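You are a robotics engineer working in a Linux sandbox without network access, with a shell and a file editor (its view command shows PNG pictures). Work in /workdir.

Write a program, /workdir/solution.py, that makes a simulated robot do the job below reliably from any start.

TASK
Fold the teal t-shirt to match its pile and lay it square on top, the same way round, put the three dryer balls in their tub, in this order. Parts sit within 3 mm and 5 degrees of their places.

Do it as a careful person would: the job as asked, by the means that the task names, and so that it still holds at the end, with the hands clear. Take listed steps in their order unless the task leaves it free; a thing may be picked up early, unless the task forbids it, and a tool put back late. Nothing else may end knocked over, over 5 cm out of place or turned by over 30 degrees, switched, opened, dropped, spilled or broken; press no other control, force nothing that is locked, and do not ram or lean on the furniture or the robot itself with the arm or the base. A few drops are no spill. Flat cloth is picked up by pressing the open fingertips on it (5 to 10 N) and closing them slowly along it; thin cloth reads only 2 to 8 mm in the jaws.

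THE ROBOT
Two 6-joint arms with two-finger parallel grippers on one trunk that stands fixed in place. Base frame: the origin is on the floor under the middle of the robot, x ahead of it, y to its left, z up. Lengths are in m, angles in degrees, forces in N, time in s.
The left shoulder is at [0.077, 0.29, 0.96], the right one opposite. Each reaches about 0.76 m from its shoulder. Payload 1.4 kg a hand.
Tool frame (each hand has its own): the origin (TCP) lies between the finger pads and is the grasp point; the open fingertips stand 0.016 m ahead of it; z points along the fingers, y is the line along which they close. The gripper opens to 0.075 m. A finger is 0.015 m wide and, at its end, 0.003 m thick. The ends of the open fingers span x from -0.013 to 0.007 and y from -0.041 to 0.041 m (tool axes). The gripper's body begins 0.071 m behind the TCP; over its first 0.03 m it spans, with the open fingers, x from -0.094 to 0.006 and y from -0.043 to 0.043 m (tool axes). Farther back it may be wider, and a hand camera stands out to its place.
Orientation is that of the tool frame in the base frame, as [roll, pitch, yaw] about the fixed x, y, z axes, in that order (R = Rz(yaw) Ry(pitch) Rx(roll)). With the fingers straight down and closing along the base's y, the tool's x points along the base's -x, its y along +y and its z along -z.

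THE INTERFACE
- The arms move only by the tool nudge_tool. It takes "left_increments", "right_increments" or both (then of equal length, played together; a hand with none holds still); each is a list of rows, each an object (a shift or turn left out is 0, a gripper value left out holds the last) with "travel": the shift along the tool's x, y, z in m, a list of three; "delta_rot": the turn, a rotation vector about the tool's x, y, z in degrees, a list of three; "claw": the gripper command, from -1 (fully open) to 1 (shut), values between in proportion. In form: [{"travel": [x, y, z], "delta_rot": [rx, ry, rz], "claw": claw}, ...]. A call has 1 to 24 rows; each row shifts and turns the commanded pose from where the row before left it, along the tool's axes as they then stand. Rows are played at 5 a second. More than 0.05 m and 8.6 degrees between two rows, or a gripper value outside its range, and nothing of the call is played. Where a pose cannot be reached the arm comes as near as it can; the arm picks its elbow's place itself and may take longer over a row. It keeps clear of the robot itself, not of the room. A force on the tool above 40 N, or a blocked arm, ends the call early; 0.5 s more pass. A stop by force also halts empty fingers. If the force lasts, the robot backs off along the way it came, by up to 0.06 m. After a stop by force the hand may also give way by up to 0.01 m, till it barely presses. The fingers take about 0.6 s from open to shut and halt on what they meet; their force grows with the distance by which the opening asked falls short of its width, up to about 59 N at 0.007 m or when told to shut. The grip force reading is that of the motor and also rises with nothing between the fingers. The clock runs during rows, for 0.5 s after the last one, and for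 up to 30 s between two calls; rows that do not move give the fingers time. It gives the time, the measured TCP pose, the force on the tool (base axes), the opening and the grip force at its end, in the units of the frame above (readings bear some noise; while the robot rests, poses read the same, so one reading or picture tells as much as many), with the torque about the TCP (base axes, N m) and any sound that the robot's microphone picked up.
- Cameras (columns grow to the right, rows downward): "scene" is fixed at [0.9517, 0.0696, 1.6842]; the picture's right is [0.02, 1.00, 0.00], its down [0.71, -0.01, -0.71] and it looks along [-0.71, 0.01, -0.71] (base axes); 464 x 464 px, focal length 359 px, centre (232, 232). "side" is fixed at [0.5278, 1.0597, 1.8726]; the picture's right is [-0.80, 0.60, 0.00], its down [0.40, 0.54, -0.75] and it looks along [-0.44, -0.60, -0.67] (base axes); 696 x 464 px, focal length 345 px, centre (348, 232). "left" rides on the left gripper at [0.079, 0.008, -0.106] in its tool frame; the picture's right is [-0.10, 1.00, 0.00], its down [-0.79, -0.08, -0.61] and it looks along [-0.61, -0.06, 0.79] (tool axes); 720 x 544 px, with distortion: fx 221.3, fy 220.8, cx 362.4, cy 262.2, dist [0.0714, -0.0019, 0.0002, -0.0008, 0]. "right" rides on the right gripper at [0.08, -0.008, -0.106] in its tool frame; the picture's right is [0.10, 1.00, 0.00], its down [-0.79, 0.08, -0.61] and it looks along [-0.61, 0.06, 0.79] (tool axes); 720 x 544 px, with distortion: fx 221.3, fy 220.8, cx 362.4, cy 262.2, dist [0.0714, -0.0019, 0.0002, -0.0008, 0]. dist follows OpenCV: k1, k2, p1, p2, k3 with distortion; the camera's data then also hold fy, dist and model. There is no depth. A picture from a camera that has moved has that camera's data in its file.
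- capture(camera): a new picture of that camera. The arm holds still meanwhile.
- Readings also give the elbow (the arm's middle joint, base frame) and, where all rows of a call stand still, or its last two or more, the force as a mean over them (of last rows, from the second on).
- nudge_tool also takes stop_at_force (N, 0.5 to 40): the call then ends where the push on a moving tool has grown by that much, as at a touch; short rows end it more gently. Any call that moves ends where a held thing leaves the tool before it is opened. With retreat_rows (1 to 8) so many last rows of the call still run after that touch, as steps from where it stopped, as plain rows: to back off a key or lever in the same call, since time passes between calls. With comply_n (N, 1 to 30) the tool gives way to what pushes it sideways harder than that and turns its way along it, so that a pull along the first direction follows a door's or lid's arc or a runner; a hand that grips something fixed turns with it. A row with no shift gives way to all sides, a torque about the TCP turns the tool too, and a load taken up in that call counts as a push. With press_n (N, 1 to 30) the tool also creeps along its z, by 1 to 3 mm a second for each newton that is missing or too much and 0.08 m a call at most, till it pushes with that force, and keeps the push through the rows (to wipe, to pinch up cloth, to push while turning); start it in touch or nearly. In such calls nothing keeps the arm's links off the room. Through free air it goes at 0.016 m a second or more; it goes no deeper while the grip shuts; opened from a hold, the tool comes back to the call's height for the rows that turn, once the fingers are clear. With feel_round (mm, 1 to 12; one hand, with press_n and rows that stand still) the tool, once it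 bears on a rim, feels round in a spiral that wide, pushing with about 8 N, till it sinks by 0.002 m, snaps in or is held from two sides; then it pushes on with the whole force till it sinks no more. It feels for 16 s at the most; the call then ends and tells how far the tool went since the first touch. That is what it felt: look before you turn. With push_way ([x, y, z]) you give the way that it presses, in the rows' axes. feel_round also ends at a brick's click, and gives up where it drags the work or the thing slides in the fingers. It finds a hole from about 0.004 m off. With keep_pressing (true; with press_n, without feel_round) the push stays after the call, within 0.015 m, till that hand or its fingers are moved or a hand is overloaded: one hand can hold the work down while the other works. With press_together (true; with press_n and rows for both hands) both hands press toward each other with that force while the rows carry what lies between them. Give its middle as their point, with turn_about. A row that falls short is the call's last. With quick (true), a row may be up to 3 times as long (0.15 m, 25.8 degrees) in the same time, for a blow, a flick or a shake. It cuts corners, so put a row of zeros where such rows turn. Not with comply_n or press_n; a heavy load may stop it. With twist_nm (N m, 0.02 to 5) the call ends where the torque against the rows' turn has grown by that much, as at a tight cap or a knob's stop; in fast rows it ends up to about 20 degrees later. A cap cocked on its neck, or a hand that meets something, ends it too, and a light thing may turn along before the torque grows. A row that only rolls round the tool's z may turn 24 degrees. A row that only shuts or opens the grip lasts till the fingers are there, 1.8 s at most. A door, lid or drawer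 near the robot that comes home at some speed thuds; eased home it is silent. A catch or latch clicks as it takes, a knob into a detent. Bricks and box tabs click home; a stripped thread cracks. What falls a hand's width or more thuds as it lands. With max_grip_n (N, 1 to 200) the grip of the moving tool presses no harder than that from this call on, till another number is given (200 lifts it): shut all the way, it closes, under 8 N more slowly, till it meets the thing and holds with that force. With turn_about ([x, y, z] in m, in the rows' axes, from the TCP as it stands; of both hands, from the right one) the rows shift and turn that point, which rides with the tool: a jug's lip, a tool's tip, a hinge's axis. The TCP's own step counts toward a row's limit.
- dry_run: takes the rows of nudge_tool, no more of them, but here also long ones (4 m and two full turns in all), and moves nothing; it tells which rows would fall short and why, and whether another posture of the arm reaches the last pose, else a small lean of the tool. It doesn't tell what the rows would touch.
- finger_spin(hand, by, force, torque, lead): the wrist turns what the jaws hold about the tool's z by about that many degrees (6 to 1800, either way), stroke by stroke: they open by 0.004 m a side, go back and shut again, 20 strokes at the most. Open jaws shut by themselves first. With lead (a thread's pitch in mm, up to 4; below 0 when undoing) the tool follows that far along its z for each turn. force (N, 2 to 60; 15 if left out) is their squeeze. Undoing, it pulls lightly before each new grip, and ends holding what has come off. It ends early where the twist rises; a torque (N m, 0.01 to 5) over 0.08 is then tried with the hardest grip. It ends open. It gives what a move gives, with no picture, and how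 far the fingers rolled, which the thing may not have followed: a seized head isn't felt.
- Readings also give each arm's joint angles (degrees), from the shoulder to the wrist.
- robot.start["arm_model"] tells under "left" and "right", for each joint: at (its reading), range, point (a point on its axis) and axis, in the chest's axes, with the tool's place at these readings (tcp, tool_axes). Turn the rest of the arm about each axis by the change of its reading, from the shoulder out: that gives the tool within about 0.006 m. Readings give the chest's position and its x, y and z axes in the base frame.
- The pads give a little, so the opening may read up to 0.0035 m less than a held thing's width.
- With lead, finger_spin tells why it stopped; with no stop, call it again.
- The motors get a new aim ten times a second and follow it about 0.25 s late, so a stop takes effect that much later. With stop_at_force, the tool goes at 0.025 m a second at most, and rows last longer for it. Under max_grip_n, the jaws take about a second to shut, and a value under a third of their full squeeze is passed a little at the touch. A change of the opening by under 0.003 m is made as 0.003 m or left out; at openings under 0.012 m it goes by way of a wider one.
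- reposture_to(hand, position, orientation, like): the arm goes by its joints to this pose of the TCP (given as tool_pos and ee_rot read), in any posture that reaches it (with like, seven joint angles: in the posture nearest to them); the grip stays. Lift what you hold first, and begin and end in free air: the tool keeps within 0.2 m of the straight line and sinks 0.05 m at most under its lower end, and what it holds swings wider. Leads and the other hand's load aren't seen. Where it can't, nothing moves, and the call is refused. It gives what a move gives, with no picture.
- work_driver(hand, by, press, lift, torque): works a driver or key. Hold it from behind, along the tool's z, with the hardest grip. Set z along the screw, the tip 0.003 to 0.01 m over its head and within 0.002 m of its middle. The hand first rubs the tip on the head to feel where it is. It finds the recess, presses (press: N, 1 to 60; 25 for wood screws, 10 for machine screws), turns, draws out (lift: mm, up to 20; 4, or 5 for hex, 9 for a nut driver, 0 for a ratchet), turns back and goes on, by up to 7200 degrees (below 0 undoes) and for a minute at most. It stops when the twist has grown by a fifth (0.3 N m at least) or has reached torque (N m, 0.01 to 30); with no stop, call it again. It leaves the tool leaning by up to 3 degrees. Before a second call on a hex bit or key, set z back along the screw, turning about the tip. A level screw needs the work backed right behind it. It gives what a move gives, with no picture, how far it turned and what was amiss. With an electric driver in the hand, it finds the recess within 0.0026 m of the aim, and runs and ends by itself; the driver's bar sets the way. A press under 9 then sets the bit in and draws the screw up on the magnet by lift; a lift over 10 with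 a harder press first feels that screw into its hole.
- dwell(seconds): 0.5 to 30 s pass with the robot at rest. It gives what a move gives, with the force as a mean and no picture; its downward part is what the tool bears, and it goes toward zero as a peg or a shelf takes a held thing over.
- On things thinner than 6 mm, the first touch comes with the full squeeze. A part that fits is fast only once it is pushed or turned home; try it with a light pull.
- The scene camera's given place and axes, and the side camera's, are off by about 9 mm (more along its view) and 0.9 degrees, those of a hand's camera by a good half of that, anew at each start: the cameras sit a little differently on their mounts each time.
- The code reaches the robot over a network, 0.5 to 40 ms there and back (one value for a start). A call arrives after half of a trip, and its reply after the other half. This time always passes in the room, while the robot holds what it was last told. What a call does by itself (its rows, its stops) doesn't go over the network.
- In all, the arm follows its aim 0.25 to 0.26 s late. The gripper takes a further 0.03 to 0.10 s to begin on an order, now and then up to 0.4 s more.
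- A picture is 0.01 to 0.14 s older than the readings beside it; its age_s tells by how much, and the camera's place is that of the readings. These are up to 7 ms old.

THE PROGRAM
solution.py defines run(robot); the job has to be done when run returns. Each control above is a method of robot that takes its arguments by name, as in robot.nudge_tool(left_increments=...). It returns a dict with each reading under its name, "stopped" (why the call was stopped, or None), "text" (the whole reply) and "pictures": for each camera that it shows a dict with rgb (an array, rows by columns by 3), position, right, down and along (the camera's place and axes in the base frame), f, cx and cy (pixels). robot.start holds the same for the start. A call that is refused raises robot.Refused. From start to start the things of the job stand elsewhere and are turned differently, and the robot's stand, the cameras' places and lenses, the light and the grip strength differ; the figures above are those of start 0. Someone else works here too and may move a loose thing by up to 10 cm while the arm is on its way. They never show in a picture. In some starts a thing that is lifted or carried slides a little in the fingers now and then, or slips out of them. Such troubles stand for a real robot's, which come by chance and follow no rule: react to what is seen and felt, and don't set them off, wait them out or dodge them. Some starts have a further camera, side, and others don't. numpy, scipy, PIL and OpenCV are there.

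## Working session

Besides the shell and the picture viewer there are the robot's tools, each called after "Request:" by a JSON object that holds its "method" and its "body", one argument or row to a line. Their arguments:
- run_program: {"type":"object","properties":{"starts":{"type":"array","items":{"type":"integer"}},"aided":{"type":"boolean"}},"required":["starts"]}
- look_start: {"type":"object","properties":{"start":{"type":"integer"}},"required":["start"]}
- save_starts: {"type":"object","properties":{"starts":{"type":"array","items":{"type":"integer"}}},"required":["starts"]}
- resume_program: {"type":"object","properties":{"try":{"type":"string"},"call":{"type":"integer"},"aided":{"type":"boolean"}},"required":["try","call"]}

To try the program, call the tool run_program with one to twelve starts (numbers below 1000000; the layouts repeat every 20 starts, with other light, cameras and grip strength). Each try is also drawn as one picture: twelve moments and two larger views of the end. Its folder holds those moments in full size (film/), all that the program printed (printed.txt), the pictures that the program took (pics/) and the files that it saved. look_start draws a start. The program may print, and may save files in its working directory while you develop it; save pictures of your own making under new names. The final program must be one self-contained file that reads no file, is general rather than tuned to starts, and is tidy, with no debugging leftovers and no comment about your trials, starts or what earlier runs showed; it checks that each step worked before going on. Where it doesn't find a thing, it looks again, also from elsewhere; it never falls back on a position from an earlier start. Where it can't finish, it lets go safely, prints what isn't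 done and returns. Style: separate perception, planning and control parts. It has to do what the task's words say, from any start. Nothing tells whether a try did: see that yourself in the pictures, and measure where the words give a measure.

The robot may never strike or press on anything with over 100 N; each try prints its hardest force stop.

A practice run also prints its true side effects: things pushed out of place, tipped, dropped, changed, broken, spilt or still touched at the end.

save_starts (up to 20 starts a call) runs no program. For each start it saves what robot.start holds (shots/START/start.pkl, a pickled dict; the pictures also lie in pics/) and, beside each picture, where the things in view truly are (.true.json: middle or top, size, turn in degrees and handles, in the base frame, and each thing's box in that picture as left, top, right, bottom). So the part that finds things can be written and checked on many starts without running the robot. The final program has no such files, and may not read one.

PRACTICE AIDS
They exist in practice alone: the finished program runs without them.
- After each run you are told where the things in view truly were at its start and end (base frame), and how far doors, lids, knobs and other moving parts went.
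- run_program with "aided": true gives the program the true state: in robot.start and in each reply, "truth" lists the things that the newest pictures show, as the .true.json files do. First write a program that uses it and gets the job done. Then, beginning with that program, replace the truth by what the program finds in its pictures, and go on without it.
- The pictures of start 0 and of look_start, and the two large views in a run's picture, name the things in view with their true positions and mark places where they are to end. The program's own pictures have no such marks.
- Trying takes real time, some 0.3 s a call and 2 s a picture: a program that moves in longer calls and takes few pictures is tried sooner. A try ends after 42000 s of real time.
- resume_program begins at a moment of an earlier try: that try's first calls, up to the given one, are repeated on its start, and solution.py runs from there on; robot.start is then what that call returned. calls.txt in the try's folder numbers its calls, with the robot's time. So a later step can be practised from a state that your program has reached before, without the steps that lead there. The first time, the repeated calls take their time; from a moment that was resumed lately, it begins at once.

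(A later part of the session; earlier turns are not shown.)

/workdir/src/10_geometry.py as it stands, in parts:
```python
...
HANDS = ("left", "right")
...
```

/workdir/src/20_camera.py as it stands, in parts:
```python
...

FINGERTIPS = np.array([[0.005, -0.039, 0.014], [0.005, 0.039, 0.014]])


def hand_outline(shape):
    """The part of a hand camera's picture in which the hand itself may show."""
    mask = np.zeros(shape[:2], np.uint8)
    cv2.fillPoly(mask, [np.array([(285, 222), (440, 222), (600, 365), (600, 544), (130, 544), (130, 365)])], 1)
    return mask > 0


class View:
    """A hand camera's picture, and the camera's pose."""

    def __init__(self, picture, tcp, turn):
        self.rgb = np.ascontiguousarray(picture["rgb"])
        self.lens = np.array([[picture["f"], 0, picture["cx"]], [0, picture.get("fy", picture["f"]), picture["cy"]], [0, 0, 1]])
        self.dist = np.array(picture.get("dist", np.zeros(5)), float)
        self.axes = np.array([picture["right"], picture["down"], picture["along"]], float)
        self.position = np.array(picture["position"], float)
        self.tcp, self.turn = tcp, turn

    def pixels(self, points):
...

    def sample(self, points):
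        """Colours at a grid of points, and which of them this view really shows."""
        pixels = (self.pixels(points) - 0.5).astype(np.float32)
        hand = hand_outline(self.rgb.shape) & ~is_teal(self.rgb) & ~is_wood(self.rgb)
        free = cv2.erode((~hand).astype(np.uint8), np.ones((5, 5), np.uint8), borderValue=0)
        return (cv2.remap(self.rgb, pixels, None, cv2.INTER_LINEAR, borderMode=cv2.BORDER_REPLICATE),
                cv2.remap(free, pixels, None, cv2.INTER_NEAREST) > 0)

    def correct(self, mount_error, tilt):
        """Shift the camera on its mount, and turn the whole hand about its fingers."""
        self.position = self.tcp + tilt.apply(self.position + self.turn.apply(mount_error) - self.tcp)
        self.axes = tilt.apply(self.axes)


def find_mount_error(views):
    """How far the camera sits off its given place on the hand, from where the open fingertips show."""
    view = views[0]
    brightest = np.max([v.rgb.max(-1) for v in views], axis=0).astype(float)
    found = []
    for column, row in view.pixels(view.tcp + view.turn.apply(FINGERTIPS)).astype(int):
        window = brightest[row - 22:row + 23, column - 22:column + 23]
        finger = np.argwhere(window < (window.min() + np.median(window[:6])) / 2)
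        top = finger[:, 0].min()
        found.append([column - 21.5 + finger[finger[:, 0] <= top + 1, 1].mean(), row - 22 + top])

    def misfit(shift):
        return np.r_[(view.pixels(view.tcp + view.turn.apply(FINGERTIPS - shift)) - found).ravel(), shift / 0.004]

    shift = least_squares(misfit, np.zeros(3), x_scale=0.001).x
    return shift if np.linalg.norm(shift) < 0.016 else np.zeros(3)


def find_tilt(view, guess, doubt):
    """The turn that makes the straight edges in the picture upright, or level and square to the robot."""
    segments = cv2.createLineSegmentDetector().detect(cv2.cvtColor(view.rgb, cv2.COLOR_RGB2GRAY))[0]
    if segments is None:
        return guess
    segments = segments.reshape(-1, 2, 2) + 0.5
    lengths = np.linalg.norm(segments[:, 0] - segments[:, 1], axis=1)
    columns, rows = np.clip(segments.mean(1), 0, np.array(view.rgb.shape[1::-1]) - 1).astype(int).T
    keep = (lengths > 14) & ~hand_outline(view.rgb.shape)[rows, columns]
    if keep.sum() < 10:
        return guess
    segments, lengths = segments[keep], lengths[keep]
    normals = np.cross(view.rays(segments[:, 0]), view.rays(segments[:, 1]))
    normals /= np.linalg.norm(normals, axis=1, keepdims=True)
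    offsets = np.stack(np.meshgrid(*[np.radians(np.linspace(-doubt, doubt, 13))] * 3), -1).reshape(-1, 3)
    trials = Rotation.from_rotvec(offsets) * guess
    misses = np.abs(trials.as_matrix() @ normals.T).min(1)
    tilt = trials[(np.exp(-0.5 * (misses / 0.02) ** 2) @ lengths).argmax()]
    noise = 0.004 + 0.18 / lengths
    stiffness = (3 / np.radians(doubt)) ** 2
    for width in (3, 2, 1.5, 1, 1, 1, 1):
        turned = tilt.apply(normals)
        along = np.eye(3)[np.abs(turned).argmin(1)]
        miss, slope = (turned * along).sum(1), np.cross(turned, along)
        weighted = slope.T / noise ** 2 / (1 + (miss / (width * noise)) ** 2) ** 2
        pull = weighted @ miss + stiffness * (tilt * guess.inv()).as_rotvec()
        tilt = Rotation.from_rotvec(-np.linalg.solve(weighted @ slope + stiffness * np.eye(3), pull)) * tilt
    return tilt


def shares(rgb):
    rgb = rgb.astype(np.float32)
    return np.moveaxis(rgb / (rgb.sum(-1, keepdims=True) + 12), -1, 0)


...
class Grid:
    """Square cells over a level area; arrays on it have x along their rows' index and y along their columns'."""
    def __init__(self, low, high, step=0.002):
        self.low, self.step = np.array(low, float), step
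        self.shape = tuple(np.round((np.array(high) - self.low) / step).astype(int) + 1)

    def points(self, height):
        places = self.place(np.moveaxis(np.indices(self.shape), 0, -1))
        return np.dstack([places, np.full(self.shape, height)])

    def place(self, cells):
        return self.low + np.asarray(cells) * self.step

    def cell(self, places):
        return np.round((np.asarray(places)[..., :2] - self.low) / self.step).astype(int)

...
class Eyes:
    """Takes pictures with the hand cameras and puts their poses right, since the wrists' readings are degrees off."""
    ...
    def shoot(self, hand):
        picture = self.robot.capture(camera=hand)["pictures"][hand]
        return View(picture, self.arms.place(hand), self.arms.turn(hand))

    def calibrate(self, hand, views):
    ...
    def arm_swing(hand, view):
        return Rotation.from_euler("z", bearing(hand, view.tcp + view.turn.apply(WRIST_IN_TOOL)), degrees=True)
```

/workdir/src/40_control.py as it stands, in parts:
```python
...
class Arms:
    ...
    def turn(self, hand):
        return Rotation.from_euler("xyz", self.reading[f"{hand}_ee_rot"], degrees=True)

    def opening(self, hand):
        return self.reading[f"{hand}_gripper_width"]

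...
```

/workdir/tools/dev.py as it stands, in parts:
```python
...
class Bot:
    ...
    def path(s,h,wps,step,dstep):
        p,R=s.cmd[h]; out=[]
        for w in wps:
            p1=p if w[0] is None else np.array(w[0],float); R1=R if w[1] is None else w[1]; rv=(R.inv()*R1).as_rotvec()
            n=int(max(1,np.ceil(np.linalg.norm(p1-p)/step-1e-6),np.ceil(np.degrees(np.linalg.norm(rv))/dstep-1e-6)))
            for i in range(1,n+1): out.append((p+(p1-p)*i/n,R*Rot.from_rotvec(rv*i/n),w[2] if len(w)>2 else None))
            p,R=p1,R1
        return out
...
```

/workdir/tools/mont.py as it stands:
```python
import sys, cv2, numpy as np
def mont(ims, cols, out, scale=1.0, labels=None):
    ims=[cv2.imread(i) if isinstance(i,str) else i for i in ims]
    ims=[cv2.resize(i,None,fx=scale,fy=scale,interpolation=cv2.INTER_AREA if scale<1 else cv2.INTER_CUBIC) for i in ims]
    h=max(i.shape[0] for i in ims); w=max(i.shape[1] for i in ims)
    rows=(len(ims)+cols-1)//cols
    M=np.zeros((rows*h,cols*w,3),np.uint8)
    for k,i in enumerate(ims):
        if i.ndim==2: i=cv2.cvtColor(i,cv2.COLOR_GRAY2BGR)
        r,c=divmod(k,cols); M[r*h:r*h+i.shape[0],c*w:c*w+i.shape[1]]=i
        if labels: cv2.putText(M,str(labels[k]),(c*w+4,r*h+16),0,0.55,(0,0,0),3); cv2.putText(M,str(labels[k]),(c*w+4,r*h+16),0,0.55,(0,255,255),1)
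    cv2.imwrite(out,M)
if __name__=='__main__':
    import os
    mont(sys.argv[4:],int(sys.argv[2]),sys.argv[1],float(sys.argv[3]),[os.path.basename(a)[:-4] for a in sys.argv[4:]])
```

Request:
{"method": "run_program", "body": {
  "starts": [0,1,2,3,7,9],
  "aided": true
}}

```text
start 0: the program ran to its end; ended at 19 s after 179 calls; force stops 0; side effects: ball is still touched; picture: runs/006_start0/film.png
truly, at the start (base frame, m): teal t-shirt middle [0.421, 0.2, 0.775], its own corners (two of the hem, then the upper outer ends) [[0.502, 0.195, 0.742], [0.426, 0.177, 0.741], [0.404, 0.298, 0.741], [0.482, 0.127, 0.743]], the middle of its top edge [0.33, 0.253, 0.741], 17% lying open; dryer ball middle [0.55, -0.11, 0.773], turned -90.0 degrees; dryer ball middle [0.535, -0.19, 0.773], turned -50.0 degrees; dryer ball middle [0.47, -0.13, 0.773], turned -10.0 degrees; folded teal t-shirt middle [0.414, -0.381, 0.771], turned -84.0 degrees; folded teal t-shirt middle [0.428, -0.383, 0.75], turned -86.0 degrees
truly, at the end (base frame, m): teal t-shirt middle [0.421, 0.2, 0.775], its own corners (two of the hem, then the upper outer ends) [[0.502, 0.195, 0.742], [0.426, 0.177, 0.741], [0.404, 0.298, 0.741], [0.482, 0.127, 0.743]], the middle of its top edge [0.33, 0.253, 0.741], 17% lying open; dryer ball middle [0.551, -0.115, 0.774], turned -87.0 degrees; dryer ball middle [0.535, -0.19, 0.773], turned -50.0 degrees; dryer ball middle [0.47, -0.13, 0.773], turned -10.0 degrees; dryer ball board middle [0.59, -0.15, 0.744], turned -90.0 degrees; ball tub middle [0.675, -0.15, 0.769], turned -90.0 degrees; folded teal t-shirt middle [0.414, -0.381, 0.771], turned -84.0 degrees; folded teal t-shirt middle [0.428, -0.383, 0.75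], turned -86.0 degrees; red shorts middle [0.712, -0.395, 0.773], its own corners (two of the hem, then the upper outer ends) [[0.663, -0.384, 0.741], [0.669, -0.502, 0.741], [0.778, -0.514, 0.744], [0.804, -0.366, 0.743]], the middle of its top edge [0.733, -0.471, 0.741], 18% lying open
failed
16:52:34 16:54:56

start 1: the program ran to its end; ended at 14 s after 71 calls; force stops 0; side effects: ball is still touched; picture: runs/006_start1/film.png
truly, at the start (base frame, m): teal t-shirt middle [0.42, 0.22, 0.777], its own corners (two of the hem, then the upper outer ends) [[0.408, 0.287, 0.742], [0.438, 0.243, 0.742], [0.427, 0.111, 0.741], [0.357, 0.233, 0.745]], the middle of its top edge [0.414, 0.19, 0.803], 16% lying open; dryer ball middle [0.55, -0.11, 0.773], turned -90.0 degrees; dryer ball middle [0.535, -0.19, 0.773], turned -50.0 degrees; dryer ball middle [0.47, -0.13, 0.773], turned -10.0 degrees; folded teal t-shirt middle [0.391, -0.368, 0.771], turned -91.0 degrees; folded teal t-shirt middle [0.4, -0.377, 0.75], turned -93.0 degrees
truly, at the end (base frame, m): teal t-shirt middle [0.42, 0.22, 0.777], its own corners (two of the hem, then the upper outer ends) [[0.408, 0.287, 0.742], [0.438, 0.243, 0.742], [0.427, 0.111, 0.741], [0.357, 0.233, 0.745]], the middle of its top edge [0.414, 0.19, 0.803], 16% lying open; dryer ball middle [0.548, -0.105, 0.773], turned -91.0 degrees; dryer ball middle [0.535, -0.19, 0.773], turned -50.0 degrees; dryer ball middle [0.47, -0.13, 0.773], turned -10.0 degrees; dryer ball board middle [0.59, -0.15, 0.744], turned -90.0 degrees; ball tub middle [0.675, -0.15, 0.769], turned -90.0 degrees; folded teal t-shirt middle [0.391, -0.368, 0.771], turned -91.0 degrees; folded teal t-shirt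 middle [0.4, -0.377, 0.75], turned -93.0 degrees; red shorts middle [0.712, -0.395, 0.773], its own corners (two of the hem, then the upper outer ends) [[0.663, -0.384, 0.741], [0.669, -0.502, 0.741], [0.778, -0.514, 0.744], [0.804, -0.366, 0.743]], the middle of its top edge [0.733, -0.471, 0.741], 18% lying open; tap mending board middle [0.52, -0.29, 0.464], turned -90.0 degrees
failed
16:52:35 16:54:08

start 2: the program ran to its end; ended at 12 s after 17 calls; force stops 0; side effects: ball is still touched; picture: runs/006_start2/film.png
truly, at the start (base frame, m): teal t-shirt middle [0.42, 0.22, 0.777], its own corners (two of the hem, then the upper outer ends) [[0.408, 0.287, 0.742], [0.438, 0.243, 0.742], [0.427, 0.111, 0.741], [0.357, 0.233, 0.745]], the middle of its top edge [0.414, 0.19, 0.803], 16% lying open; dryer ball middle [0.55, -0.11, 0.773], turned -90.0 degrees; dryer ball middle [0.535, -0.19, 0.773], turned -50.0 degrees; dryer ball middle [0.47, -0.13, 0.773], turned -10.0 degrees; folded teal t-shirt middle [0.411, -0.381, 0.771], turned -97.0 degrees; folded teal t-shirt middle [0.42, -0.397, 0.75], turned -100.0 degrees
truly, at the end (base frame, m): teal t-shirt middle [0.42, 0.22, 0.777], its own corners (two of the hem, then the upper outer ends) [[0.408, 0.287, 0.742], [0.438, 0.243, 0.742], [0.427, 0.111, 0.741], [0.357, 0.233, 0.745]], the middle of its top edge [0.414, 0.19, 0.803], 16% lying open; dryer ball middle [0.553, -0.115, 0.773], turned -88.0 degrees; dryer ball middle [0.535, -0.19, 0.773], turned -50.0 degrees; dryer ball middle [0.47, -0.13, 0.773], turned -10.0 degrees; dryer ball board middle [0.59, -0.15, 0.744], turned -90.0 degrees; ball tub middle [0.675, -0.15, 0.769], turned -90.0 degrees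; folded teal t-shirt middle [0.411, -0.381, 0.771], turned -97.0 degrees; folded teal t-shirt middle [0.42, -0.397, 0.75], turned -100.0 degrees; red shorts middle [0.712, -0.395, 0.773], its own corners (two of the hem, then the upper outer ends) [[0.663, -0.384, 0.741], [0.669, -0.502, 0.741], [0.778, -0.514, 0.744], [0.804, -0.366, 0.743]], the middle of its top edge [0.733, -0.471, 0.741], 18% lying open
failed
16:52:36 16:53:45

start 3: the program ran to its end; ended at 13 s after 17 calls; force stops 0; side effects: ball is still touched; picture: runs/006_start3/film.png
truly, at the start (base frame, m): teal t-shirt middle [0.42, 0.22, 0.777], its own corners (two of the hem, then the upper outer ends) [[0.408, 0.287, 0.742], [0.438, 0.243, 0.742], [0.427, 0.111, 0.741], [0.357, 0.233, 0.745]], the middle of its top edge [0.414, 0.19, 0.803], 16% lying open; dryer ball middle [0.55, -0.11, 0.773], turned -90.0 degrees; dryer ball middle [0.535, -0.19, 0.773], turned -50.0 degrees; dryer ball middle [0.47, -0.13, 0.773], turned -10.0 degrees; folded teal t-shirt middle [0.388, -0.371, 0.771], turned -86.0 degrees; folded teal t-shirt middle [0.4, -0.376, 0.75], turned -89.0 degrees
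truly, at the end (base frame, m): teal t-shirt middle [0.42, 0.22, 0.777], its own corners (two of the hem, then the upper outer ends) [[0.408, 0.287, 0.742], [0.438, 0.243, 0.742], [0.427, 0.111, 0.741], [0.357, 0.233, 0.745]], the middle of its top edge [0.414, 0.19, 0.803], 16% lying open; dryer ball middle [0.55, -0.112, 0.773], turned -89.0 degrees; dryer ball middle [0.535, -0.19, 0.773], turned -50.0 degrees; dryer ball middle [0.47, -0.13, 0.773], turned -10.0 degrees; dryer ball board middle [0.59, -0.15, 0.744], turned -90.0 degrees; ball tub middle [0.675, -0.15, 0.769], turned -90.0 degrees; folded teal t-shirt middle [0.388, -0.371, 0.771], turned -86.0 degrees; folded teal t-shirt middle [0.4, -0.376, 0.75], turned -89.0 degrees; red shorts middle [0.712, -0.395, 0.773], its own corners (two of the hem, then the upper outer ends) [[0.663, -0.384, 0.741], [0.669, -0.502, 0.741], [0.778, -0.514, 0.744], [0.804, -0.366, 0.743]], the middle of its top edge [0.733, -0.471, 0.741], 18% lying open
failed
16:52:35 16:53:47

start 7: the program ran to its end; ended at 13 s after 17 calls; force stops 0; side effects: ball is still touched; picture: runs/006_start7/film.png
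truly, at the start (base frame, m): teal t-shirt middle [0.421, 0.2, 0.775], its own corners (two of the hem, then the upper outer ends) [[0.502, 0.195, 0.742], [0.426, 0.177, 0.741], [0.404, 0.298, 0.741], [0.482, 0.127, 0.743]], the middle of its top edge [0.33, 0.253, 0.741], 17% lying open; dryer ball middle [0.55, -0.11, 0.773], turned -90.0 degrees; dryer ball middle [0.535, -0.19, 0.773], turned -50.0 degrees; dryer ball middle [0.47, -0.13, 0.773], turned -10.0 degrees; folded teal t-shirt middle [0.385, -0.386, 0.771], turned -85.0 degrees; folded teal t-shirt middle [0.399, -0.389, 0.75], turned -88.0 degrees
truly, at the end (base frame, m): teal t-shirt middle [0.421, 0.2, 0.775], its own corners (two of the hem, then the upper outer ends) [[0.502, 0.195, 0.742], [0.426, 0.177, 0.741], [0.404, 0.298, 0.741], [0.482, 0.127, 0.743]], the middle of its top edge [0.33, 0.253, 0.741], 17% lying open; dryer ball middle [0.551, -0.112, 0.773], turned -89.0 degrees; dryer ball middle [0.535, -0.19, 0.773], turned -50.0 degrees; dryer ball middle [0.47, -0.13, 0.773], turned -10.0 degrees; dryer ball board middle [0.59, -0.15, 0.744], turned -90.0 degrees; ball tub middle [0.675, -0.15, 0.769], turned -90.0 degrees; folded teal t-shirt middle [0.385, -0.386, 0.771], turned -85.0 degrees; folded teal t-shirt middle [0.399, -0.389, 0.75], turned -88.0 degrees; red shorts middle [0.712, -0.395, 0.773], its own corners (two of the hem, then the upper outer ends) [[0.663, -0.384, 0.741], [0.669, -0.502, 0.741], [0.778, -0.514, 0.744], [0.804, -0.366, 0.743]], the middle of its top edge [0.733, -0.471, 0.741], 18% lying open
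failed
16:52:36 16:53:48

start 9: the program ran to its end; ended at 14 s after 71 calls; force stops 0; side effects: ball is still touched; picture: runs/006_start9/film.png
truly, at the start (base frame, m): teal t-shirt middle [0.421, 0.2, 0.775], its own corners (two of the hem, then the upper outer ends) [[0.502, 0.195, 0.742], [0.426, 0.177, 0.741], [0.404, 0.298, 0.741], [0.482, 0.127, 0.743]], the middle of its top edge [0.33, 0.253, 0.741], 17% lying open; dryer ball middle [0.55, -0.11, 0.773], turned -90.0 degrees; dryer ball middle [0.535, -0.19, 0.773], turned -50.0 degrees; dryer ball middle [0.47, -0.13, 0.773], turned -10.0 degrees; folded teal t-shirt middle [0.379, -0.385, 0.771], turned -86.0 degrees; folded teal t-shirt middle [0.392, -0.389, 0.75], turned -88.0 degrees
truly, at the end (base frame, m): teal t-shirt middle [0.421, 0.2, 0.775], its own corners (two of the hem, then the upper outer ends) [[0.502, 0.195, 0.742], [0.426, 0.177, 0.741], [0.404, 0.298, 0.741], [0.482, 0.127, 0.743]], the middle of its top edge [0.33, 0.253, 0.741], 17% lying open; dryer ball middle [0.552, -0.114, 0.773], turned -90.0 degrees; dryer ball middle [0.535, -0.19, 0.773], turned -50.0 degrees; dryer ball middle [0.47, -0.13, 0.773], turned -10.0 degrees; dryer ball board middle [0.59, -0.15, 0.744], turned -90.0 degrees; ball tub middle [0.675, -0.15, 0.769], turned -90.0 degrees; folded teal t-shirt middle [0.379, -0.385, 0.771], turned -86.0 degrees; folded teal t-shirt middle [0.392, -0.389, 0.75], turned -88.0 degrees; red shorts middle [0.712, -0.395, 0.773], its own corners (two of the hem, then the upper outer ends) [[0.663, -0.384, 0.741], [0.669, -0.502, 0.741], [0.778, -0.514, 0.744], [0.804, -0.366, 0.743]], the middle of its top edge [0.733, -0.471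, 0.741], 18% lying open
failed
16:52:34 16:54:07
```

Request:
{"method": "run_program", "body": {
  "starts": [11,14],
  "aided": true
}}

```text
start 11: the program ran to its end; ended at 12 s after 17 calls; force stops 0; side effects: ball is still touched; picture: runs/007_start11/film.png
truly, at the start (base frame, m): teal t-shirt middle [0.421, 0.2, 0.775], its own corners (two of the hem, then the upper outer ends) [[0.502, 0.195, 0.742], [0.426, 0.177, 0.741], [0.404, 0.298, 0.741], [0.482, 0.127, 0.743]], the middle of its top edge [0.33, 0.253, 0.741], 17% lying open; dryer ball middle [0.55, -0.11, 0.773], turned -90.0 degrees; dryer ball middle [0.535, -0.19, 0.773], turned -50.0 degrees; dryer ball middle [0.47, -0.13, 0.773], turned -10.0 degrees; folded teal t-shirt middle [0.427, -0.379, 0.771], turned -91.0 degrees; folded teal t-shirt middle [0.436, -0.388, 0.75], turned -94.0 degrees
truly, at the end (base frame, m): teal t-shirt middle [0.421, 0.2, 0.775], its own corners (two of the hem, then the upper outer ends) [[0.502, 0.195, 0.742], [0.426, 0.177, 0.741], [0.404, 0.298, 0.741], [0.482, 0.127, 0.743]], the middle of its top edge [0.33, 0.253, 0.741], 17% lying open; dryer ball middle [0.552, -0.116, 0.773], turned -87.0 degrees; dryer ball middle [0.535, -0.19, 0.773], turned -50.0 degrees; dryer ball middle [0.47, -0.13, 0.773], turned -10.0 degrees; dryer ball board middle [0.59, -0.15, 0.744], turned -90.0 degrees; ball tub middle [0.675, -0.15, 0.769], turned -90.0 degrees; folded teal t-shirt middle [0.427, -0.379, 0.771], turned -91.0 degrees; folded teal t-shirt middle [0.436, -0.388, 0.75], turned -94.0 degrees; red shorts middle [0.712, -0.395, 0.773], its own corners (two of the hem, then the upper outer ends) [[0.663,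 -0.384, 0.741], [0.669, -0.502, 0.741], [0.778, -0.514, 0.744], [0.804, -0.366, 0.743]], the middle of its top edge [0.733, -0.471, 0.741], 18% lying open; tap mending board middle [0.52, -0.29, 0.464], turned -90.0 degrees
failed
16:57:36 16:58:33

start 14: the program ran to its end; ended at 12 s after 17 calls; force stops 0; side effects: ball is still touched; picture: runs/007_start14/film.png
truly, at the start (base frame, m): teal t-shirt middle [0.44, 0.2, 0.777], its own corners (two of the hem, then the upper outer ends) [[0.452, 0.133, 0.742], [0.422, 0.177, 0.742], [0.433, 0.309, 0.741], [0.503, 0.187, 0.745]], the middle of its top edge [0.446, 0.23, 0.803], 17% lying open; dryer ball middle [0.55, -0.11, 0.773], turned -90.0 degrees; dryer ball middle [0.535, -0.19, 0.773], turned -50.0 degrees; dryer ball middle [0.47, -0.13, 0.773], turned -10.0 degrees; folded teal t-shirt middle [0.404, -0.371, 0.771], turned -88.0 degrees; folded teal t-shirt middle [0.414, -0.377, 0.75], turned -90.0 degrees
truly, at the end (base frame, m): teal t-shirt middle [0.44, 0.2, 0.777], its own corners (two of the hem, then the upper outer ends) [[0.452, 0.133, 0.742], [0.422, 0.177, 0.742], [0.433, 0.309, 0.741], [0.503, 0.187, 0.745]], the middle of its top edge [0.446, 0.23, 0.803], 17% lying open; dryer ball middle [0.55, -0.109, 0.773], turned -90.0 degrees; dryer ball middle [0.535, -0.19, 0.773], turned -50.0 degrees; dryer ball middle [0.47, -0.13, 0.773], turned -10.0 degrees; dryer ball board middle [0.59, -0.15, 0.744], turned -90.0 degrees; ball tub middle [0.675, -0.15, 0.769], turned -90.0 degrees; folded teal t-shirt middle [0.404, -0.371, 0.771], turned -88.0 degrees; folded teal t-shirt middle [0.414, -0.377, 0.75], turned -90.0 degrees; red shorts middle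 [0.712, -0.395, 0.773], its own corners (two of the hem, then the upper outer ends) [[0.663, -0.384, 0.741], [0.669, -0.502, 0.741], [0.778, -0.514, 0.744], [0.804, -0.366, 0.743]], the middle of its top edge [0.733, -0.471, 0.741], 18% lying open
failed
16:57:38 16:58:41
```

```bash
cd /workdir; cat runs/006_start0/notes.txt; grep -v Traceback runs/006_start1/notes.txt | cut -c1-190 | head -62
```

```text
3 t=1 lag [0.003 0.001 0.   ] [-0.002  0.002  0.002]
6 t=2 lag [-0.001 -0.     0.001] [ 0.002 -0.     0.003]
9 t=4 lag [-0.002 -0.001 -0.002] [-0.002 -0.005 -0.005]
12 t=6 lag [-0.    -0.001 -0.001] [ 0.001 -0.005  0.001]
21 t=7 R 0.77 -0.1 ok ok IK ok ok IK ok body IK ok body IK
29 t=7 R 0.77 0.02 ok ok IK ok ok IK ok body IK ok body IK
37 t=7 R 0.77 0.15 ok ok IK ok ok IK ok body IK ok body IK
45 t=7 R 0.77 0.3 short short IK short short IK short short IK short short IK
53 t=7 R 0.85 -0.1 ok ok IK ok ok IK ok ok IK ok body IK
61 t=7 R 0.85 0.02 ok ok IK ok ok IK ok ok IK ok body IK
69 t=7 R 0.85 0.15 ok ok IK ok ok IK ok ok IK ok body IK
77 t=7 R 0.85 0.3 short short IK short short IK short short IK short short IK
85 t=7 R 1.0 -0.1 ok ok IK ok ok IK ok ok IK ok ok IK
93 t=7 R 1.0 0.02 ok ok IK ok ok IK ok ok IK ok ok IK
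101 t=7 R 1.0 0.15 ok ok IK ok ok IK ok ok IK ok short IK
109 t=7 R 1.0 0.3 ok ok IK ok short IK ok short IK short short IK
117 t=7 R 1.2 -0.1 ok ok IK ok ok IK ok ok IK ok ok IK
125 t=7 R 1.2 0.02 ok ok IK ok ok IK ok ok IK ok ok IK
133 t=7 R 1.2 0.15 ok ok IK ok ok IK ok ok IK ok ok IK
141 t=7 R 1.2 0.3 short short IK short short IK short short IK short short IK
149 t=7 R 1.3 -0.1 ok ok IK ok ok IK ok ok IK ok ok IK
157 t=7 R 1.3 0.02 ok ok IK ok ok IK ok ok IK ok ok IK
165 t=7 R 1.3 0.15 ok ok IK ok ok IK ok ok IK ok ok IK
173 t=7 R 1.3 0.3 short short IK short short IK short short IK short short IK
174 t=7 every row is in reach
175 t=7 every row is in reach
178 t=16 ball 0 [0.004 0.004 0.012]
179 t=19 w 0.0485
179 t=19 R None None
179 t=19 Traceback (most recent call last):
  File "solution.py", line 514, in run
    try: main(bot)
         ~~~~^^^^^
  File "solution.py", line 508, in main
    arms.move({'right':[b+[0,0,0.09],(s+[0,0,0.06],R)]},0.2,rest=1); eyes.look('right'); lag=arms.lag('right')
    ~~~~~~~~~^^^^^^^^^^^^^^^^^^^^^^^^^^^^^^^^^^^^^^^^^^^^^^^^^^^^^^
  File "solution.py", line 409, in move
    rows, poses, wishes, quick = self.plan(paths, speed)
                                 ~~~~~~~~~^^^^^^^^^^^^^^
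  File "solution.py", line 398, in plan
    poses, quick = plan_rows({hand: (*self.aim[hand], self.wish[hand]) for hand in paths}, full,
                   ~~~~~~~~~^^^^^^^^^^^^^^^^^^^^^^^^^^^^^^^^^^^^^^^^^^^^^^^^^^^^^^^^^^^^^^^^^^^^
                             np.broadcast_to(speed, legs))
                             ^^^^^^^^^^^^^^^^^^^^^^^^^^^^^
  File "solution.py", line 315, in plan_rows
    wishes = Slerp(range(len(corners)), Rotation.concatenate([wish] + [w for _, w in path]))(stations)
                                        ~~~~~~~~~~~~~~~~~~~~^^^^^^^^^^^^^^^^^^^^^^^^^^^^^^^
  File "scipy/spatial/transform/_rotation.pyx", line 2454, in scipy.spatial.transform._rotation.Rotation.concatenate
TypeError: input must contain Rotation objects only

3 t=1 lag [0.005 0.001 0.003] [0.001 0.    0.002]
6 t=2 lag [0.    0.001 0.001] [-0.002 -0.003 -0.001]
9 t=4 lag [0.    0.002 0.   ] [-0.002 -0.003 -0.002]
12 t=5 lag [-0.001 -0.002 -0.003] [-0.002  0.004  0.001]
14 t=7 pair 0 0 0 0.3 every row is in reach
15 t=7 pair 0 0 0 0.25 every row is in reach
16 t=7 pair 0 0 0 0.2 every row is in reach
17 t=7 pair 0 0 0 0.16 every row is in reach
18 t=7 pair 0 0 0 0.12 every row is in reach
19 t=7 pair -90 90 0 0.3 every row is in reach
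20 t=7 pair -90 90 0 0.25 every row is in reach
21 t=7 pair -90 90 0 0.2 left hand would fall short: row 6 (row 6: the arm would meet the other arm; short by 0.019 m and 0.0 degrees; another posture of t
22 t=7 pair -90 90 0 0.16 left hand would fall short: row 6 (row 6: the arm would meet the other arm; short by 0.041 m and 0.0 degrees; another posture of t
23 t=7 pair -90 90 0 0.12 left hand would fall short: row 7 (row 7: the arm would meet the other arm; short by 0.051 m and 0.0 degrees; another posture of t
24 t=7 pair -90 90 15 0.3 every row is in reach
25 t=7 pair -90 90 15 0.25 every row is in reach
26 t=7 pair -90 90 15 0.2 every row is in reach
27 t=7 pair -90 90 15 0.16 every row is in reach
28 t=7 pair -90 90 15 0.12 every row is in reach
29 t=7 pair -90 90 30 0.3 every row is in reach
30 t=7 pair -90 90 30 0.25 every row is in reach
31 t=7 pair -90 90 30 0.2 every row is in reach
32 t=7 pair -90 90 30 0.16 every row is in reach
33 t=7 pair -90 90 30 0.12 every row is in reach
34 t=7 pair -45 45 0 0.3 every row is in reach
35 t=7 pair -45 45 0 0.25 every row is in reach
36 t=7 pair -45 45 0 0.2 every row is in reach
37 t=7 pair -45 45 0 0.16 left hand would fall short: row 4 (row 4: the arm would meet the other arm; short by 0.012 m and 0.0 degrees; another posture of t
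38 t=7 pair -45 45 0 0.12 left hand would fall short: row 5 (row 5: the arm would meet the other arm; short by 0.046 m and 0.0 degrees; another posture of t
39 t=7 pair -45 45 20 0.3 every row is in reach
40 t=7 pair -45 45 20 0.25 every row is in reach
41 t=7 pair -45 45 20 0.2 every row is in reach
42 t=7 pair -45 45 20 0.16 every row is in reach
43 t=7 pair -45 45 20 0.12 every row is in reach
44 t=7 pileL (0.28, -0.3, 0.81) 0 every row is in reach
45 t=7 pileL (0.28, -0.3, 0.81) -45 every row is in reach
46 t=7 pileL (0.28, -0.3, 0.81) -90 every row is in reach
47 t=7 pileL (0.28, -0.3, 0.81) -135 left hand would fall short: row 9 (row 9: the arm would meet the robot's body; short by 0.012 m and 2.0 degrees; no clear posture 
48 t=7 pileL (0.24, -0.3, 0.81) 0 every row is in reach
49 t=7 pileL (0.24, -0.3, 0.81) -45 left hand would fall short: row 5 (row 5: the arm would meet the robot's body; short by 0.007 m and 1.0 degrees; no clear posture 
50 t=7 pileL (0.24, -0.3, 0.81) -90 every row is in reach
51 t=7 pileL (0.24, -0.3, 0.81) -135 left hand would fall short: row 9 (row 9: the arm would meet the robot's body; short by 0.036 m and 5.0 degrees; no clear posture 
52 t=7 pileL (0.4, -0.3, 0.81) 0 every row is in reach
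53 t=7 pileL (0.4, -0.3, 0.81) -45 every row is in reach
54 t=7 pileL (0.4, -0.3, 0.81) -90 every row is in reach
55 t=7 pileL (0.4, -0.3, 0.81) -135 every row is in reach
56 t=7 pileL (0.48, -0.29, 0.81) 0 every row is in reach
57 t=7 pileL (0.48, -0.29, 0.81) -45 every row is in reach
58 t=7 pileL (0.48, -0.29, 0.81) -90 every row is in reach
59 t=7 pileL (0.48, -0.29, 0.81) -135 every row is in reach
60 t=7 pileL (0.45, -0.3, 1.05) 0 every row is in reach
61 t=7 pileL (0.45, -0.3, 1.05) -45 every row is in reach
62 t=7 pileL (0.45, -0.3, 1.05) -90 every row is in reach
63 t=7 pileL (0.45, -0.3, 1.05) -135 every row is in reach
64 t=7 pileL (0.3, -0.3, 1.05) 0 every row is in reach
65 t=7 pileL (0.3, -0.3, 1.05) -45 every row is in reach
66 t=7 pileL (0.3, -0.3, 1.05) -90 every row is in reach
67 t=7 pileL (0.3, -0.3, 1.05) -135 every row is in reach
70 t=11 ball 0 [0.001 0.001 0.003]
71 t=14 w 0.0484
71 t=14 R None None
  File "solution.py", line 514, in run
```

```bash
cd /workdir; cat > tools/offline.py <<'E'
"offline access to logged runs, with the current src"
import sys,glob,pickle,os,time; sys.path.insert(0,'/workdir/tools')
exec(compile(''.join(open(f).read() for f in sorted(glob.glob('/workdir/src/*.py'))),'src','exec'))
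from mont import mont
np.set_printoptions(precision=3,suppress=True,linewidth=200)
def load(d):
    L=[]; f=open(d+'/log.pkl','rb')
    while True:
        try: L.append(pickle.load(f))
        except Exception: return L
def raw_views(d,hand=None):
    out=[]; last=None
    for e in load(d):
        if 'left_tool_pos' in e: last=e
        if e['name']=='capture' and e['args']['camera'] in HANDS and hand in(None,e['args']['camera']):
            h=e['args']['camera']; pic=dict(e['cam'],rgb=cv2.imread(f"{d}/pics/{e['n']:03d}_{h}.png")[:,:,::-1])
            v=View(pic,np.array(last[h+'_tool_pos']),Rotation.from_euler('xyz',last[h+'_ee_rot'],degrees=True)); v.hand=h; v.n=e['n']; v.stack=e['stack']; v.truth=e.get('truth'); out.append(v)
    return out
def views(d,ncal=4):
    eyes=Eyes(None,None); V=raw_views(d)
    for h in HANDS:
        W=[v for v in V if v.hand==h]; eyes.calibrate(h,W[:ncal])
        for v in W[ncal:]:
            v.correct(eyes.mount_error[h],find_tilt(v,Rotation.from_rotvec(eyes.arm_swing(h,v).apply(eyes.usual_tilt[h])),4.0))
    return V
def show(rgb): return np.ascontiguousarray(rgb[::-1,::-1,::-1] if rgb.ndim==3 else (rgb[::-1,::-1]*255).astype(np.uint8))
E
python - <<'E'
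exec(open('/workdir/tools/offline.py').read())
V=views('/workdir/runs/006_start3'); g=Grid((0.1,-0.7),(0.95,0.7),0.0027); T=[]
for v in V[:8]:
    c,s=v.sample(g.points(0.74)); c=c*s[...,None]
    for x in (0.22,0.84): c[g.cell([x,0])[0],::4]=255
    for y in (-0.6,0.6): c[::4,g.cell([0,y])[1]]=255
    T.append(show(c))
mont(T[0::2]+T[1::2],3,'view/a.png')
E
```

```text
[ WARN:0@0.306] global loadsave.cpp:275 findDecoder imread_('/workdir/runs/006_start3/pics/011_left.png'): can't open/read file: check file path/integrity
Traceback (most recent call last):
  File "<stdin>", line 2, in <module>
  File "<string>", line 20, in views
  File "<string>", line 16, in raw_views
TypeError: 'NoneType' object is not subscriptable
```

View /workdir/view/a.png

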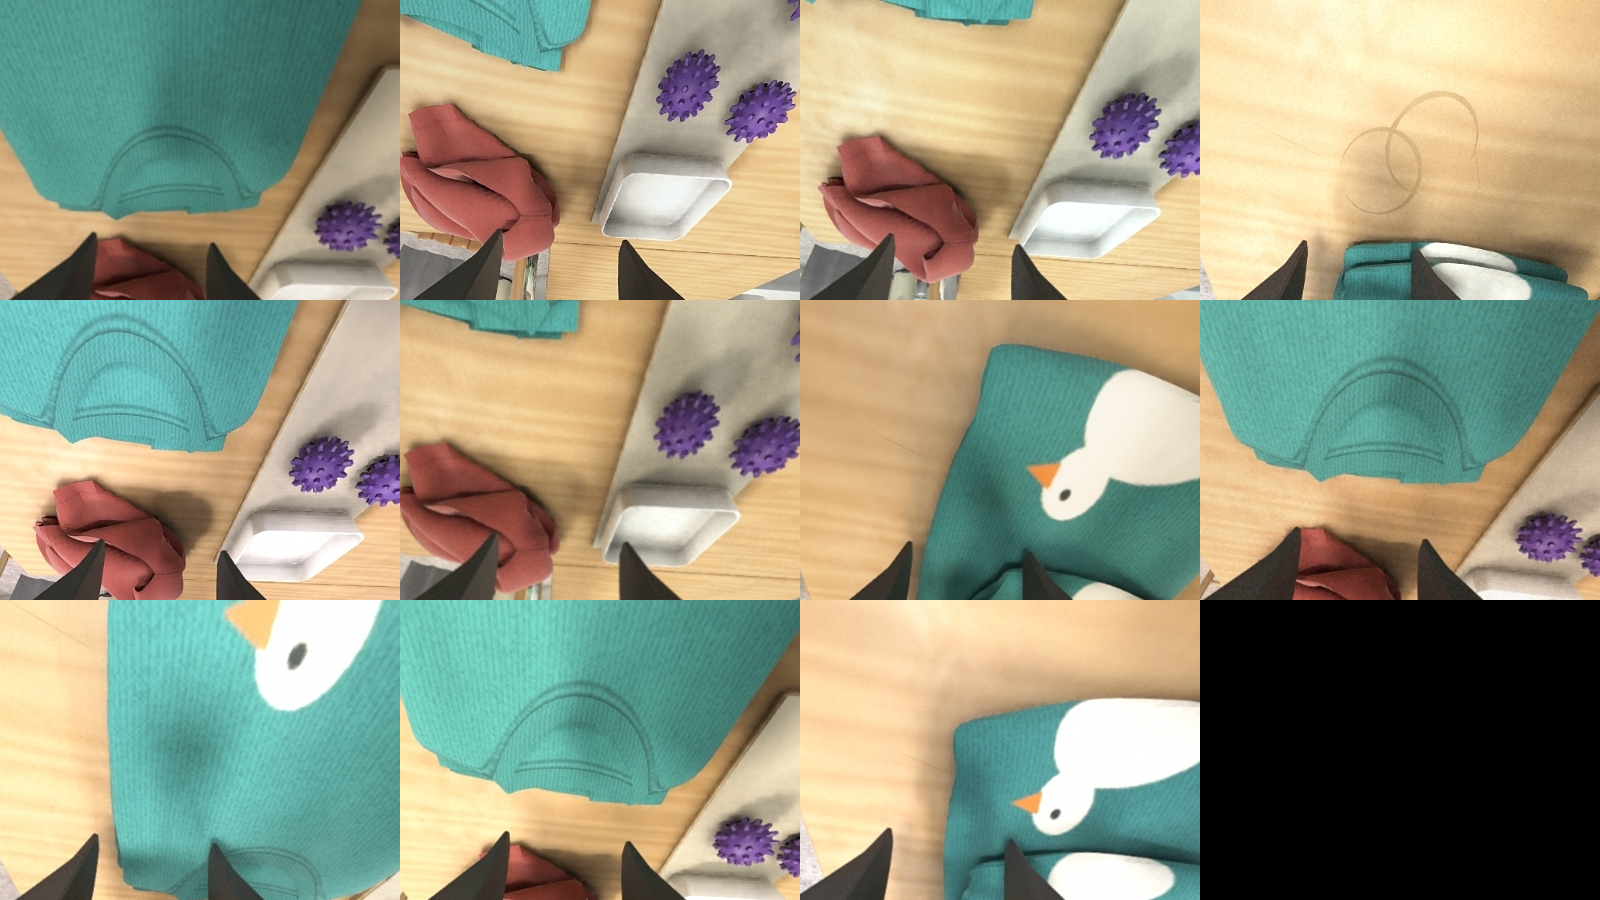

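```bash
cd /workdir; ls runs/006_start3/pics | grep png | tr '\n' ' '; echo; ls runs/005_start2/pics | grep png | tr '\n' ' '; echo; cat runs/006_start3/calls.txt | tr '\n' ';'; du -sh runs; df -h . | tail -1
```

```text
000_left.png 000_right.png 000_scene.png 000_side.png 002_left.png 003_right.png 005_left.png 006_right.png 008_left.png 009_right.png 012_left.png 013_right.png 016_right.png 
000_left.png 000_right.png 000_scene.png 000_side.png 002_left.png 003_right.png 005_left.png 006_right.png 008_left.png 009_right.png 012_left.png 013_right.png 015_left.png 016_right.png 025_left.png 026_right.png 027_scene.png 028_side.png 035_side.png 036_scene.png 037_right.png 042_side.png 043_scene.png 044_right.png 045_left.png 048_left.png 051_left.png 053_side.png 054_scene.png 055_right.png 060_side.png 061_scene.png 062_right.png 063_left.png 066_left.png 069_left.png 071_side.png 072_scene.png 073_right.png 078_side.png 079_scene.png 080_right.png 081_left.png 084_left.png 086_left.png 089_side.png 090_scene.png 091_right.png 
1 1.2 s nudge_tool;2 1.2 s capture;3 1.2 s capture;4 2.3 s nudge_tool;5 2.3 s capture;6 2.3 s capture;7 3.7 s nudge_tool;8 3.7 s capture;9 3.7 s capture;10 5.2 s nudge_tool;11 5.2 s capture;12 5.2 s capture;13 7.0 s nudge_tool;14 8.5 s nudge_tool;15 8.5 s capture;16 9.9 s nudge_tool;17 13.1 s nudge_tool;504M	runs
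/dev/vda        252G  2.1G   80G   3% /
```

```bash
cd /workdir; python - <<'E'
s=open('tools/offline.py').read()
s=s.replace("""    out=[]; last=None
    for e in load(d):""","""    out=[]; last=None; F=iter(sorted([f for f in glob.glob(d+'/pics/*.png') if '/000_' not in f],key=lambda f:int(os.path.basename(f).split('_')[0])))
    for e in load(d):
        if e['name']=='capture': f=next(F)""").replace("""cv2.imread(f"{d}/pics/{e['n']:03d}_{h}.png")""","cv2.imread(f)")
open('tools/offline.py','w').write(s)
E
python - <<'E'
exec(open('/workdir/tools/offline.py').read())
V=views('/workdir/runs/006_start3'); g=Grid((0.1,-0.7),(0.95,0.7),0.0027); T=[]
for v in V[:8]:
    c,s=v.sample(g.points(0.74)); c=c*s[...,None]
    for x in (0.22,0.84): c[g.cell([x,0])[0],::4]=255
    for y in (-0.6,0.6): c[::4,g.cell([0,y])[1]]=255
    T.append(show(c))
mont(T[0::2]+T[1::2],3,'view/a.png')
for e in load('/workdir/runs/006_start3')[8:14]: print(e['n'],e['name'],[l for l in e['text'].split('\n') if not l.startswith(('left_','right_','chest'))])
E
```

```text
8 capture ['taken']
9 capture ['taken']
10 nudge_tool ['t: 5.2', "left joints allow a turn about the tool's z of: [160.0, -80.0]", "right joints allow a turn about the tool's z of: [150.0, -100.0]"]
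11 capture ['taken']
12 capture ['taken']
13 nudge_tool ['t: 7.0', "left joints allow a turn about the tool's z of: [120.0, -120.0]", "right joints allow a turn about the tool's z of: [120.0, -120.0]"]
```

View /workdir/view/a.png

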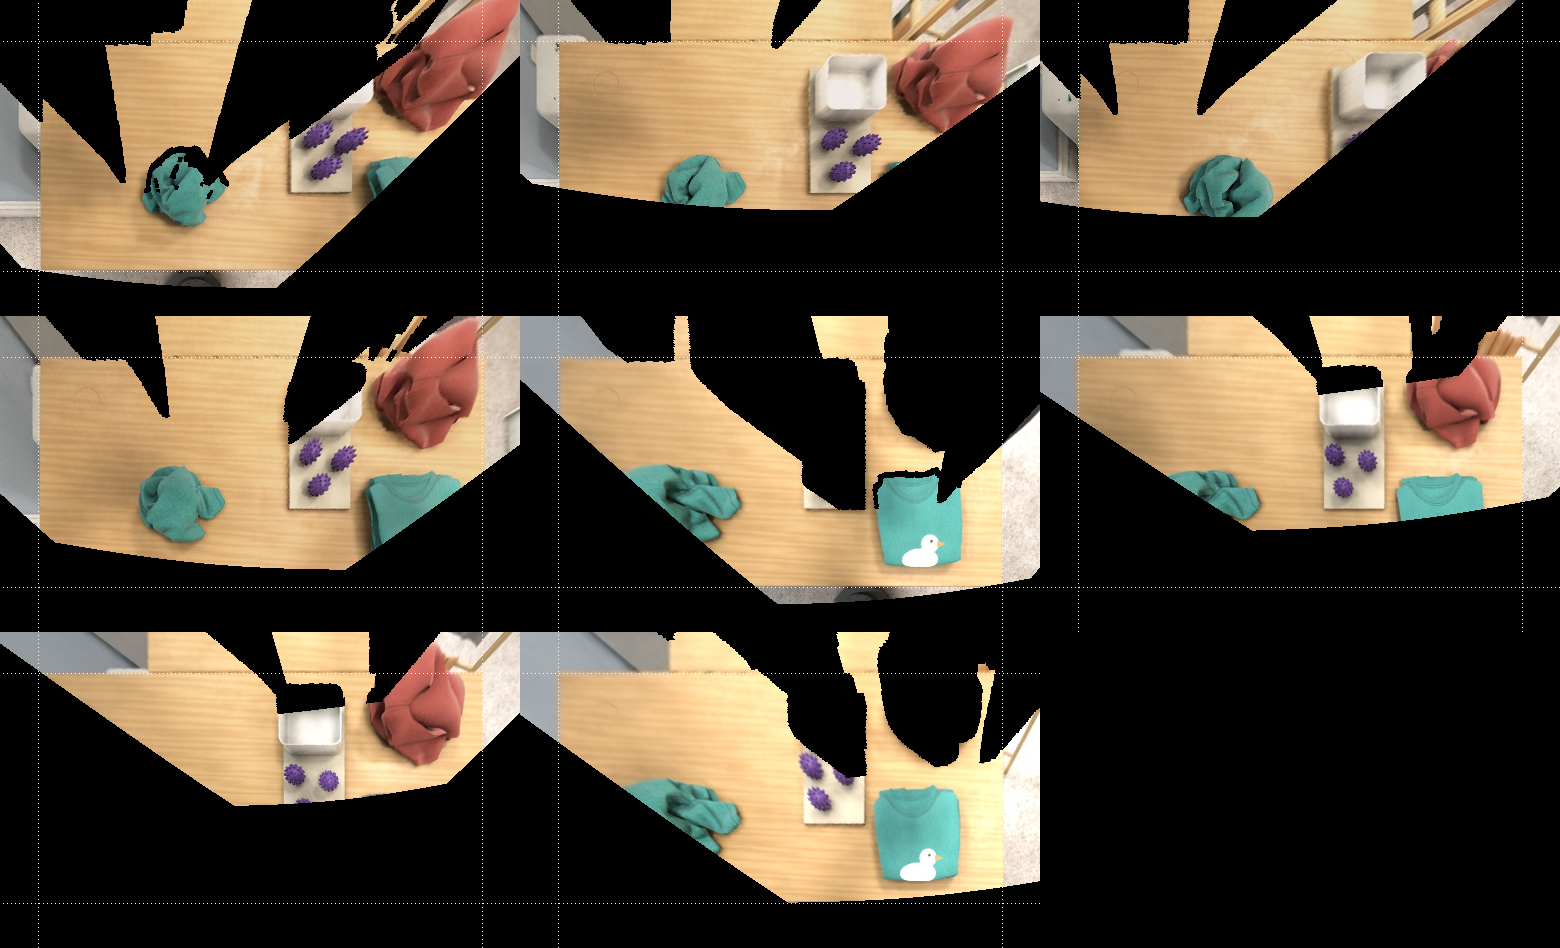

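```bash
cd /workdir; python - <<'E'
s=open('src/20_camera.py').read()
a=s.index('def hand_outline'); b=s.index('class View')
s=s[:a]+s[b:]
s=s.replace("def __init__(self, picture, tcp, turn):","def __init__(self, picture, tcp, turn, opening):")
s=s.replace("""        self.tcp, self.turn = tcp, turn
""","""        self.tcp, self.turn, self.opening = tcp, turn, opening
""")
a=s.index('    def sample'); b=s.index('    def correct')
s=s[:a]+'''    def fingertips(self, shift=0.0):
        tips = np.array([[0.005, side * (self.opening / 2 + 0.0015), 0.014] for side in (-1, 1)])
        return self.pixels(self.tcp + self.turn.apply(tips - shift))

    def hand_mask(self):
        """The part of the picture that the camera's own hand covers."""
        mask = np.zeros(self.rgb.shape[:2], np.uint8)
        for tip, side in zip(self.fingertips(), (-1, 1)):
            finger = np.array([(-7, -5), (7, -7), (140, 110), (140, 320), (-24, 320), (-22, 110)]) * (side, 1)
            cv2.fillPoly(mask, [np.round(tip + finger).astype(np.int32)], 1)
        mask[345:, 230:500] = 1
        return mask > 0

    def sample(self, points):
        """Colours at a grid of points, and which of them this view really shows."""
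        pixels = (self.pixels(points) - 0.5).astype(np.float32)
        return (cv2.remap(self.rgb, pixels, None, cv2.INTER_LINEAR, borderMode=cv2.BORDER_REPLICATE),
                cv2.remap((~self.hand_mask()).astype(np.uint8), pixels, None, cv2.INTER_NEAREST) > 0)

'''+s[b:]
s=s.replace("        self.axes = tilt.apply(self.axes)\n","        self.axes, self.turn = tilt.apply(self.axes), tilt * self.turn\n")
s=s.replace("view.pixels(view.tcp + view.turn.apply(FINGERTIPS)).astype(int)","view.fingertips().astype(int)")
s=s.replace("view.pixels(view.tcp + view.turn.apply(FINGERTIPS - shift))","view.fingertips(shift)")
s=s.replace("FINGERTIPS = np.array([[0.005, -0.039, 0.014], [0.005, 0.039, 0.014]])\n\n\n","")
s=s.replace("~hand_outline(view.rgb.shape)[rows, columns]","~view.hand_mask()[rows, columns]")
s=s.replace("self.arms.place(hand), self.arms.turn(hand))","self.arms.place(hand), self.arms.turn(hand), self.arms.opening(hand))")
open('src/20_camera.py','w').write(s)
s=open('tools/offline.py').read()
s=s.replace("degrees=True)); v.hand","degrees=True),last[h+'_gripper_width']); v.hand")
s+='''
def views005(st):
    d=f'/workdir/runs/005_start{st}/'; eyes=Eyes(None,None); V=[]
    for e in pickle.load(open(d+'log.pkl','rb')):
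        if e['name']=='capture' and e['args']['camera'] in HANDS:
            h=e['args']['camera']; r=e['read']; v=View(dict(e['cam'],rgb=cv2.imread(d+e['file'])[:,:,::-1]),np.array(r[h+'_tool_pos']),Rotation.from_euler('xyz',r[h+'_ee_rot'],degrees=True),r[h+'_gripper_width']); v.hand=h; v.note=e['note']; V.append(v)
    for h in HANDS:
        W=[v for v in V if v.hand==h]; eyes.calibrate(h,W[:5])
        for v in W[5:]: v.correct(eyes.mount_error[h],find_tilt(v,Rotation.from_rotvec(eyes.arm_swing(h,v).apply(eyes.usual_tilt[h])),4.0))
    return V
'''
open('tools/offline.py','w').write(s)
E
python - <<'E'
exec(open('/workdir/tools/offline.py').read())
g=Grid((0.4,-0.3),(0.8,0.0),0.002); T=[];U=[]
S=[[v for v in views(d) if v.hand=='right'][1] for d in sorted(glob.glob('/workdir/runs/00[67]_start*'))]
S+=[[v for v in views005(st) if v.hand=='right' and v.note=='cal1'][0] for st in (2,4,6,8,10,13,15,17,5,0)]
for v in S:
    c,s=v.sample(g.points(0.785)); c=c*s[...,None]; r,gr,b=shares(cv2.GaussianBlur(c,(0,0),1.5))
    T.append(np.vstack([show(c),cv2.applyColorMap(show(np.clip((r-b+0.03)/0.15,0,1)),cv2.COLORMAP_JET)]))
W=[v for v in views005(2) if v.note in('above','pinched')][:2]+[v for v in views005(4) if v.hand=='right'][:1]
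mont(T,9,'view/a.png'); mont([np.where(v.hand_mask()[...,None],v.rgb[:,:,::-1]//2+np.uint8([0,0,100]),v.rgb[:,:,::-1]) for v in W],3,'view/b.png',0.6)
E
```

```text
(no output)
```

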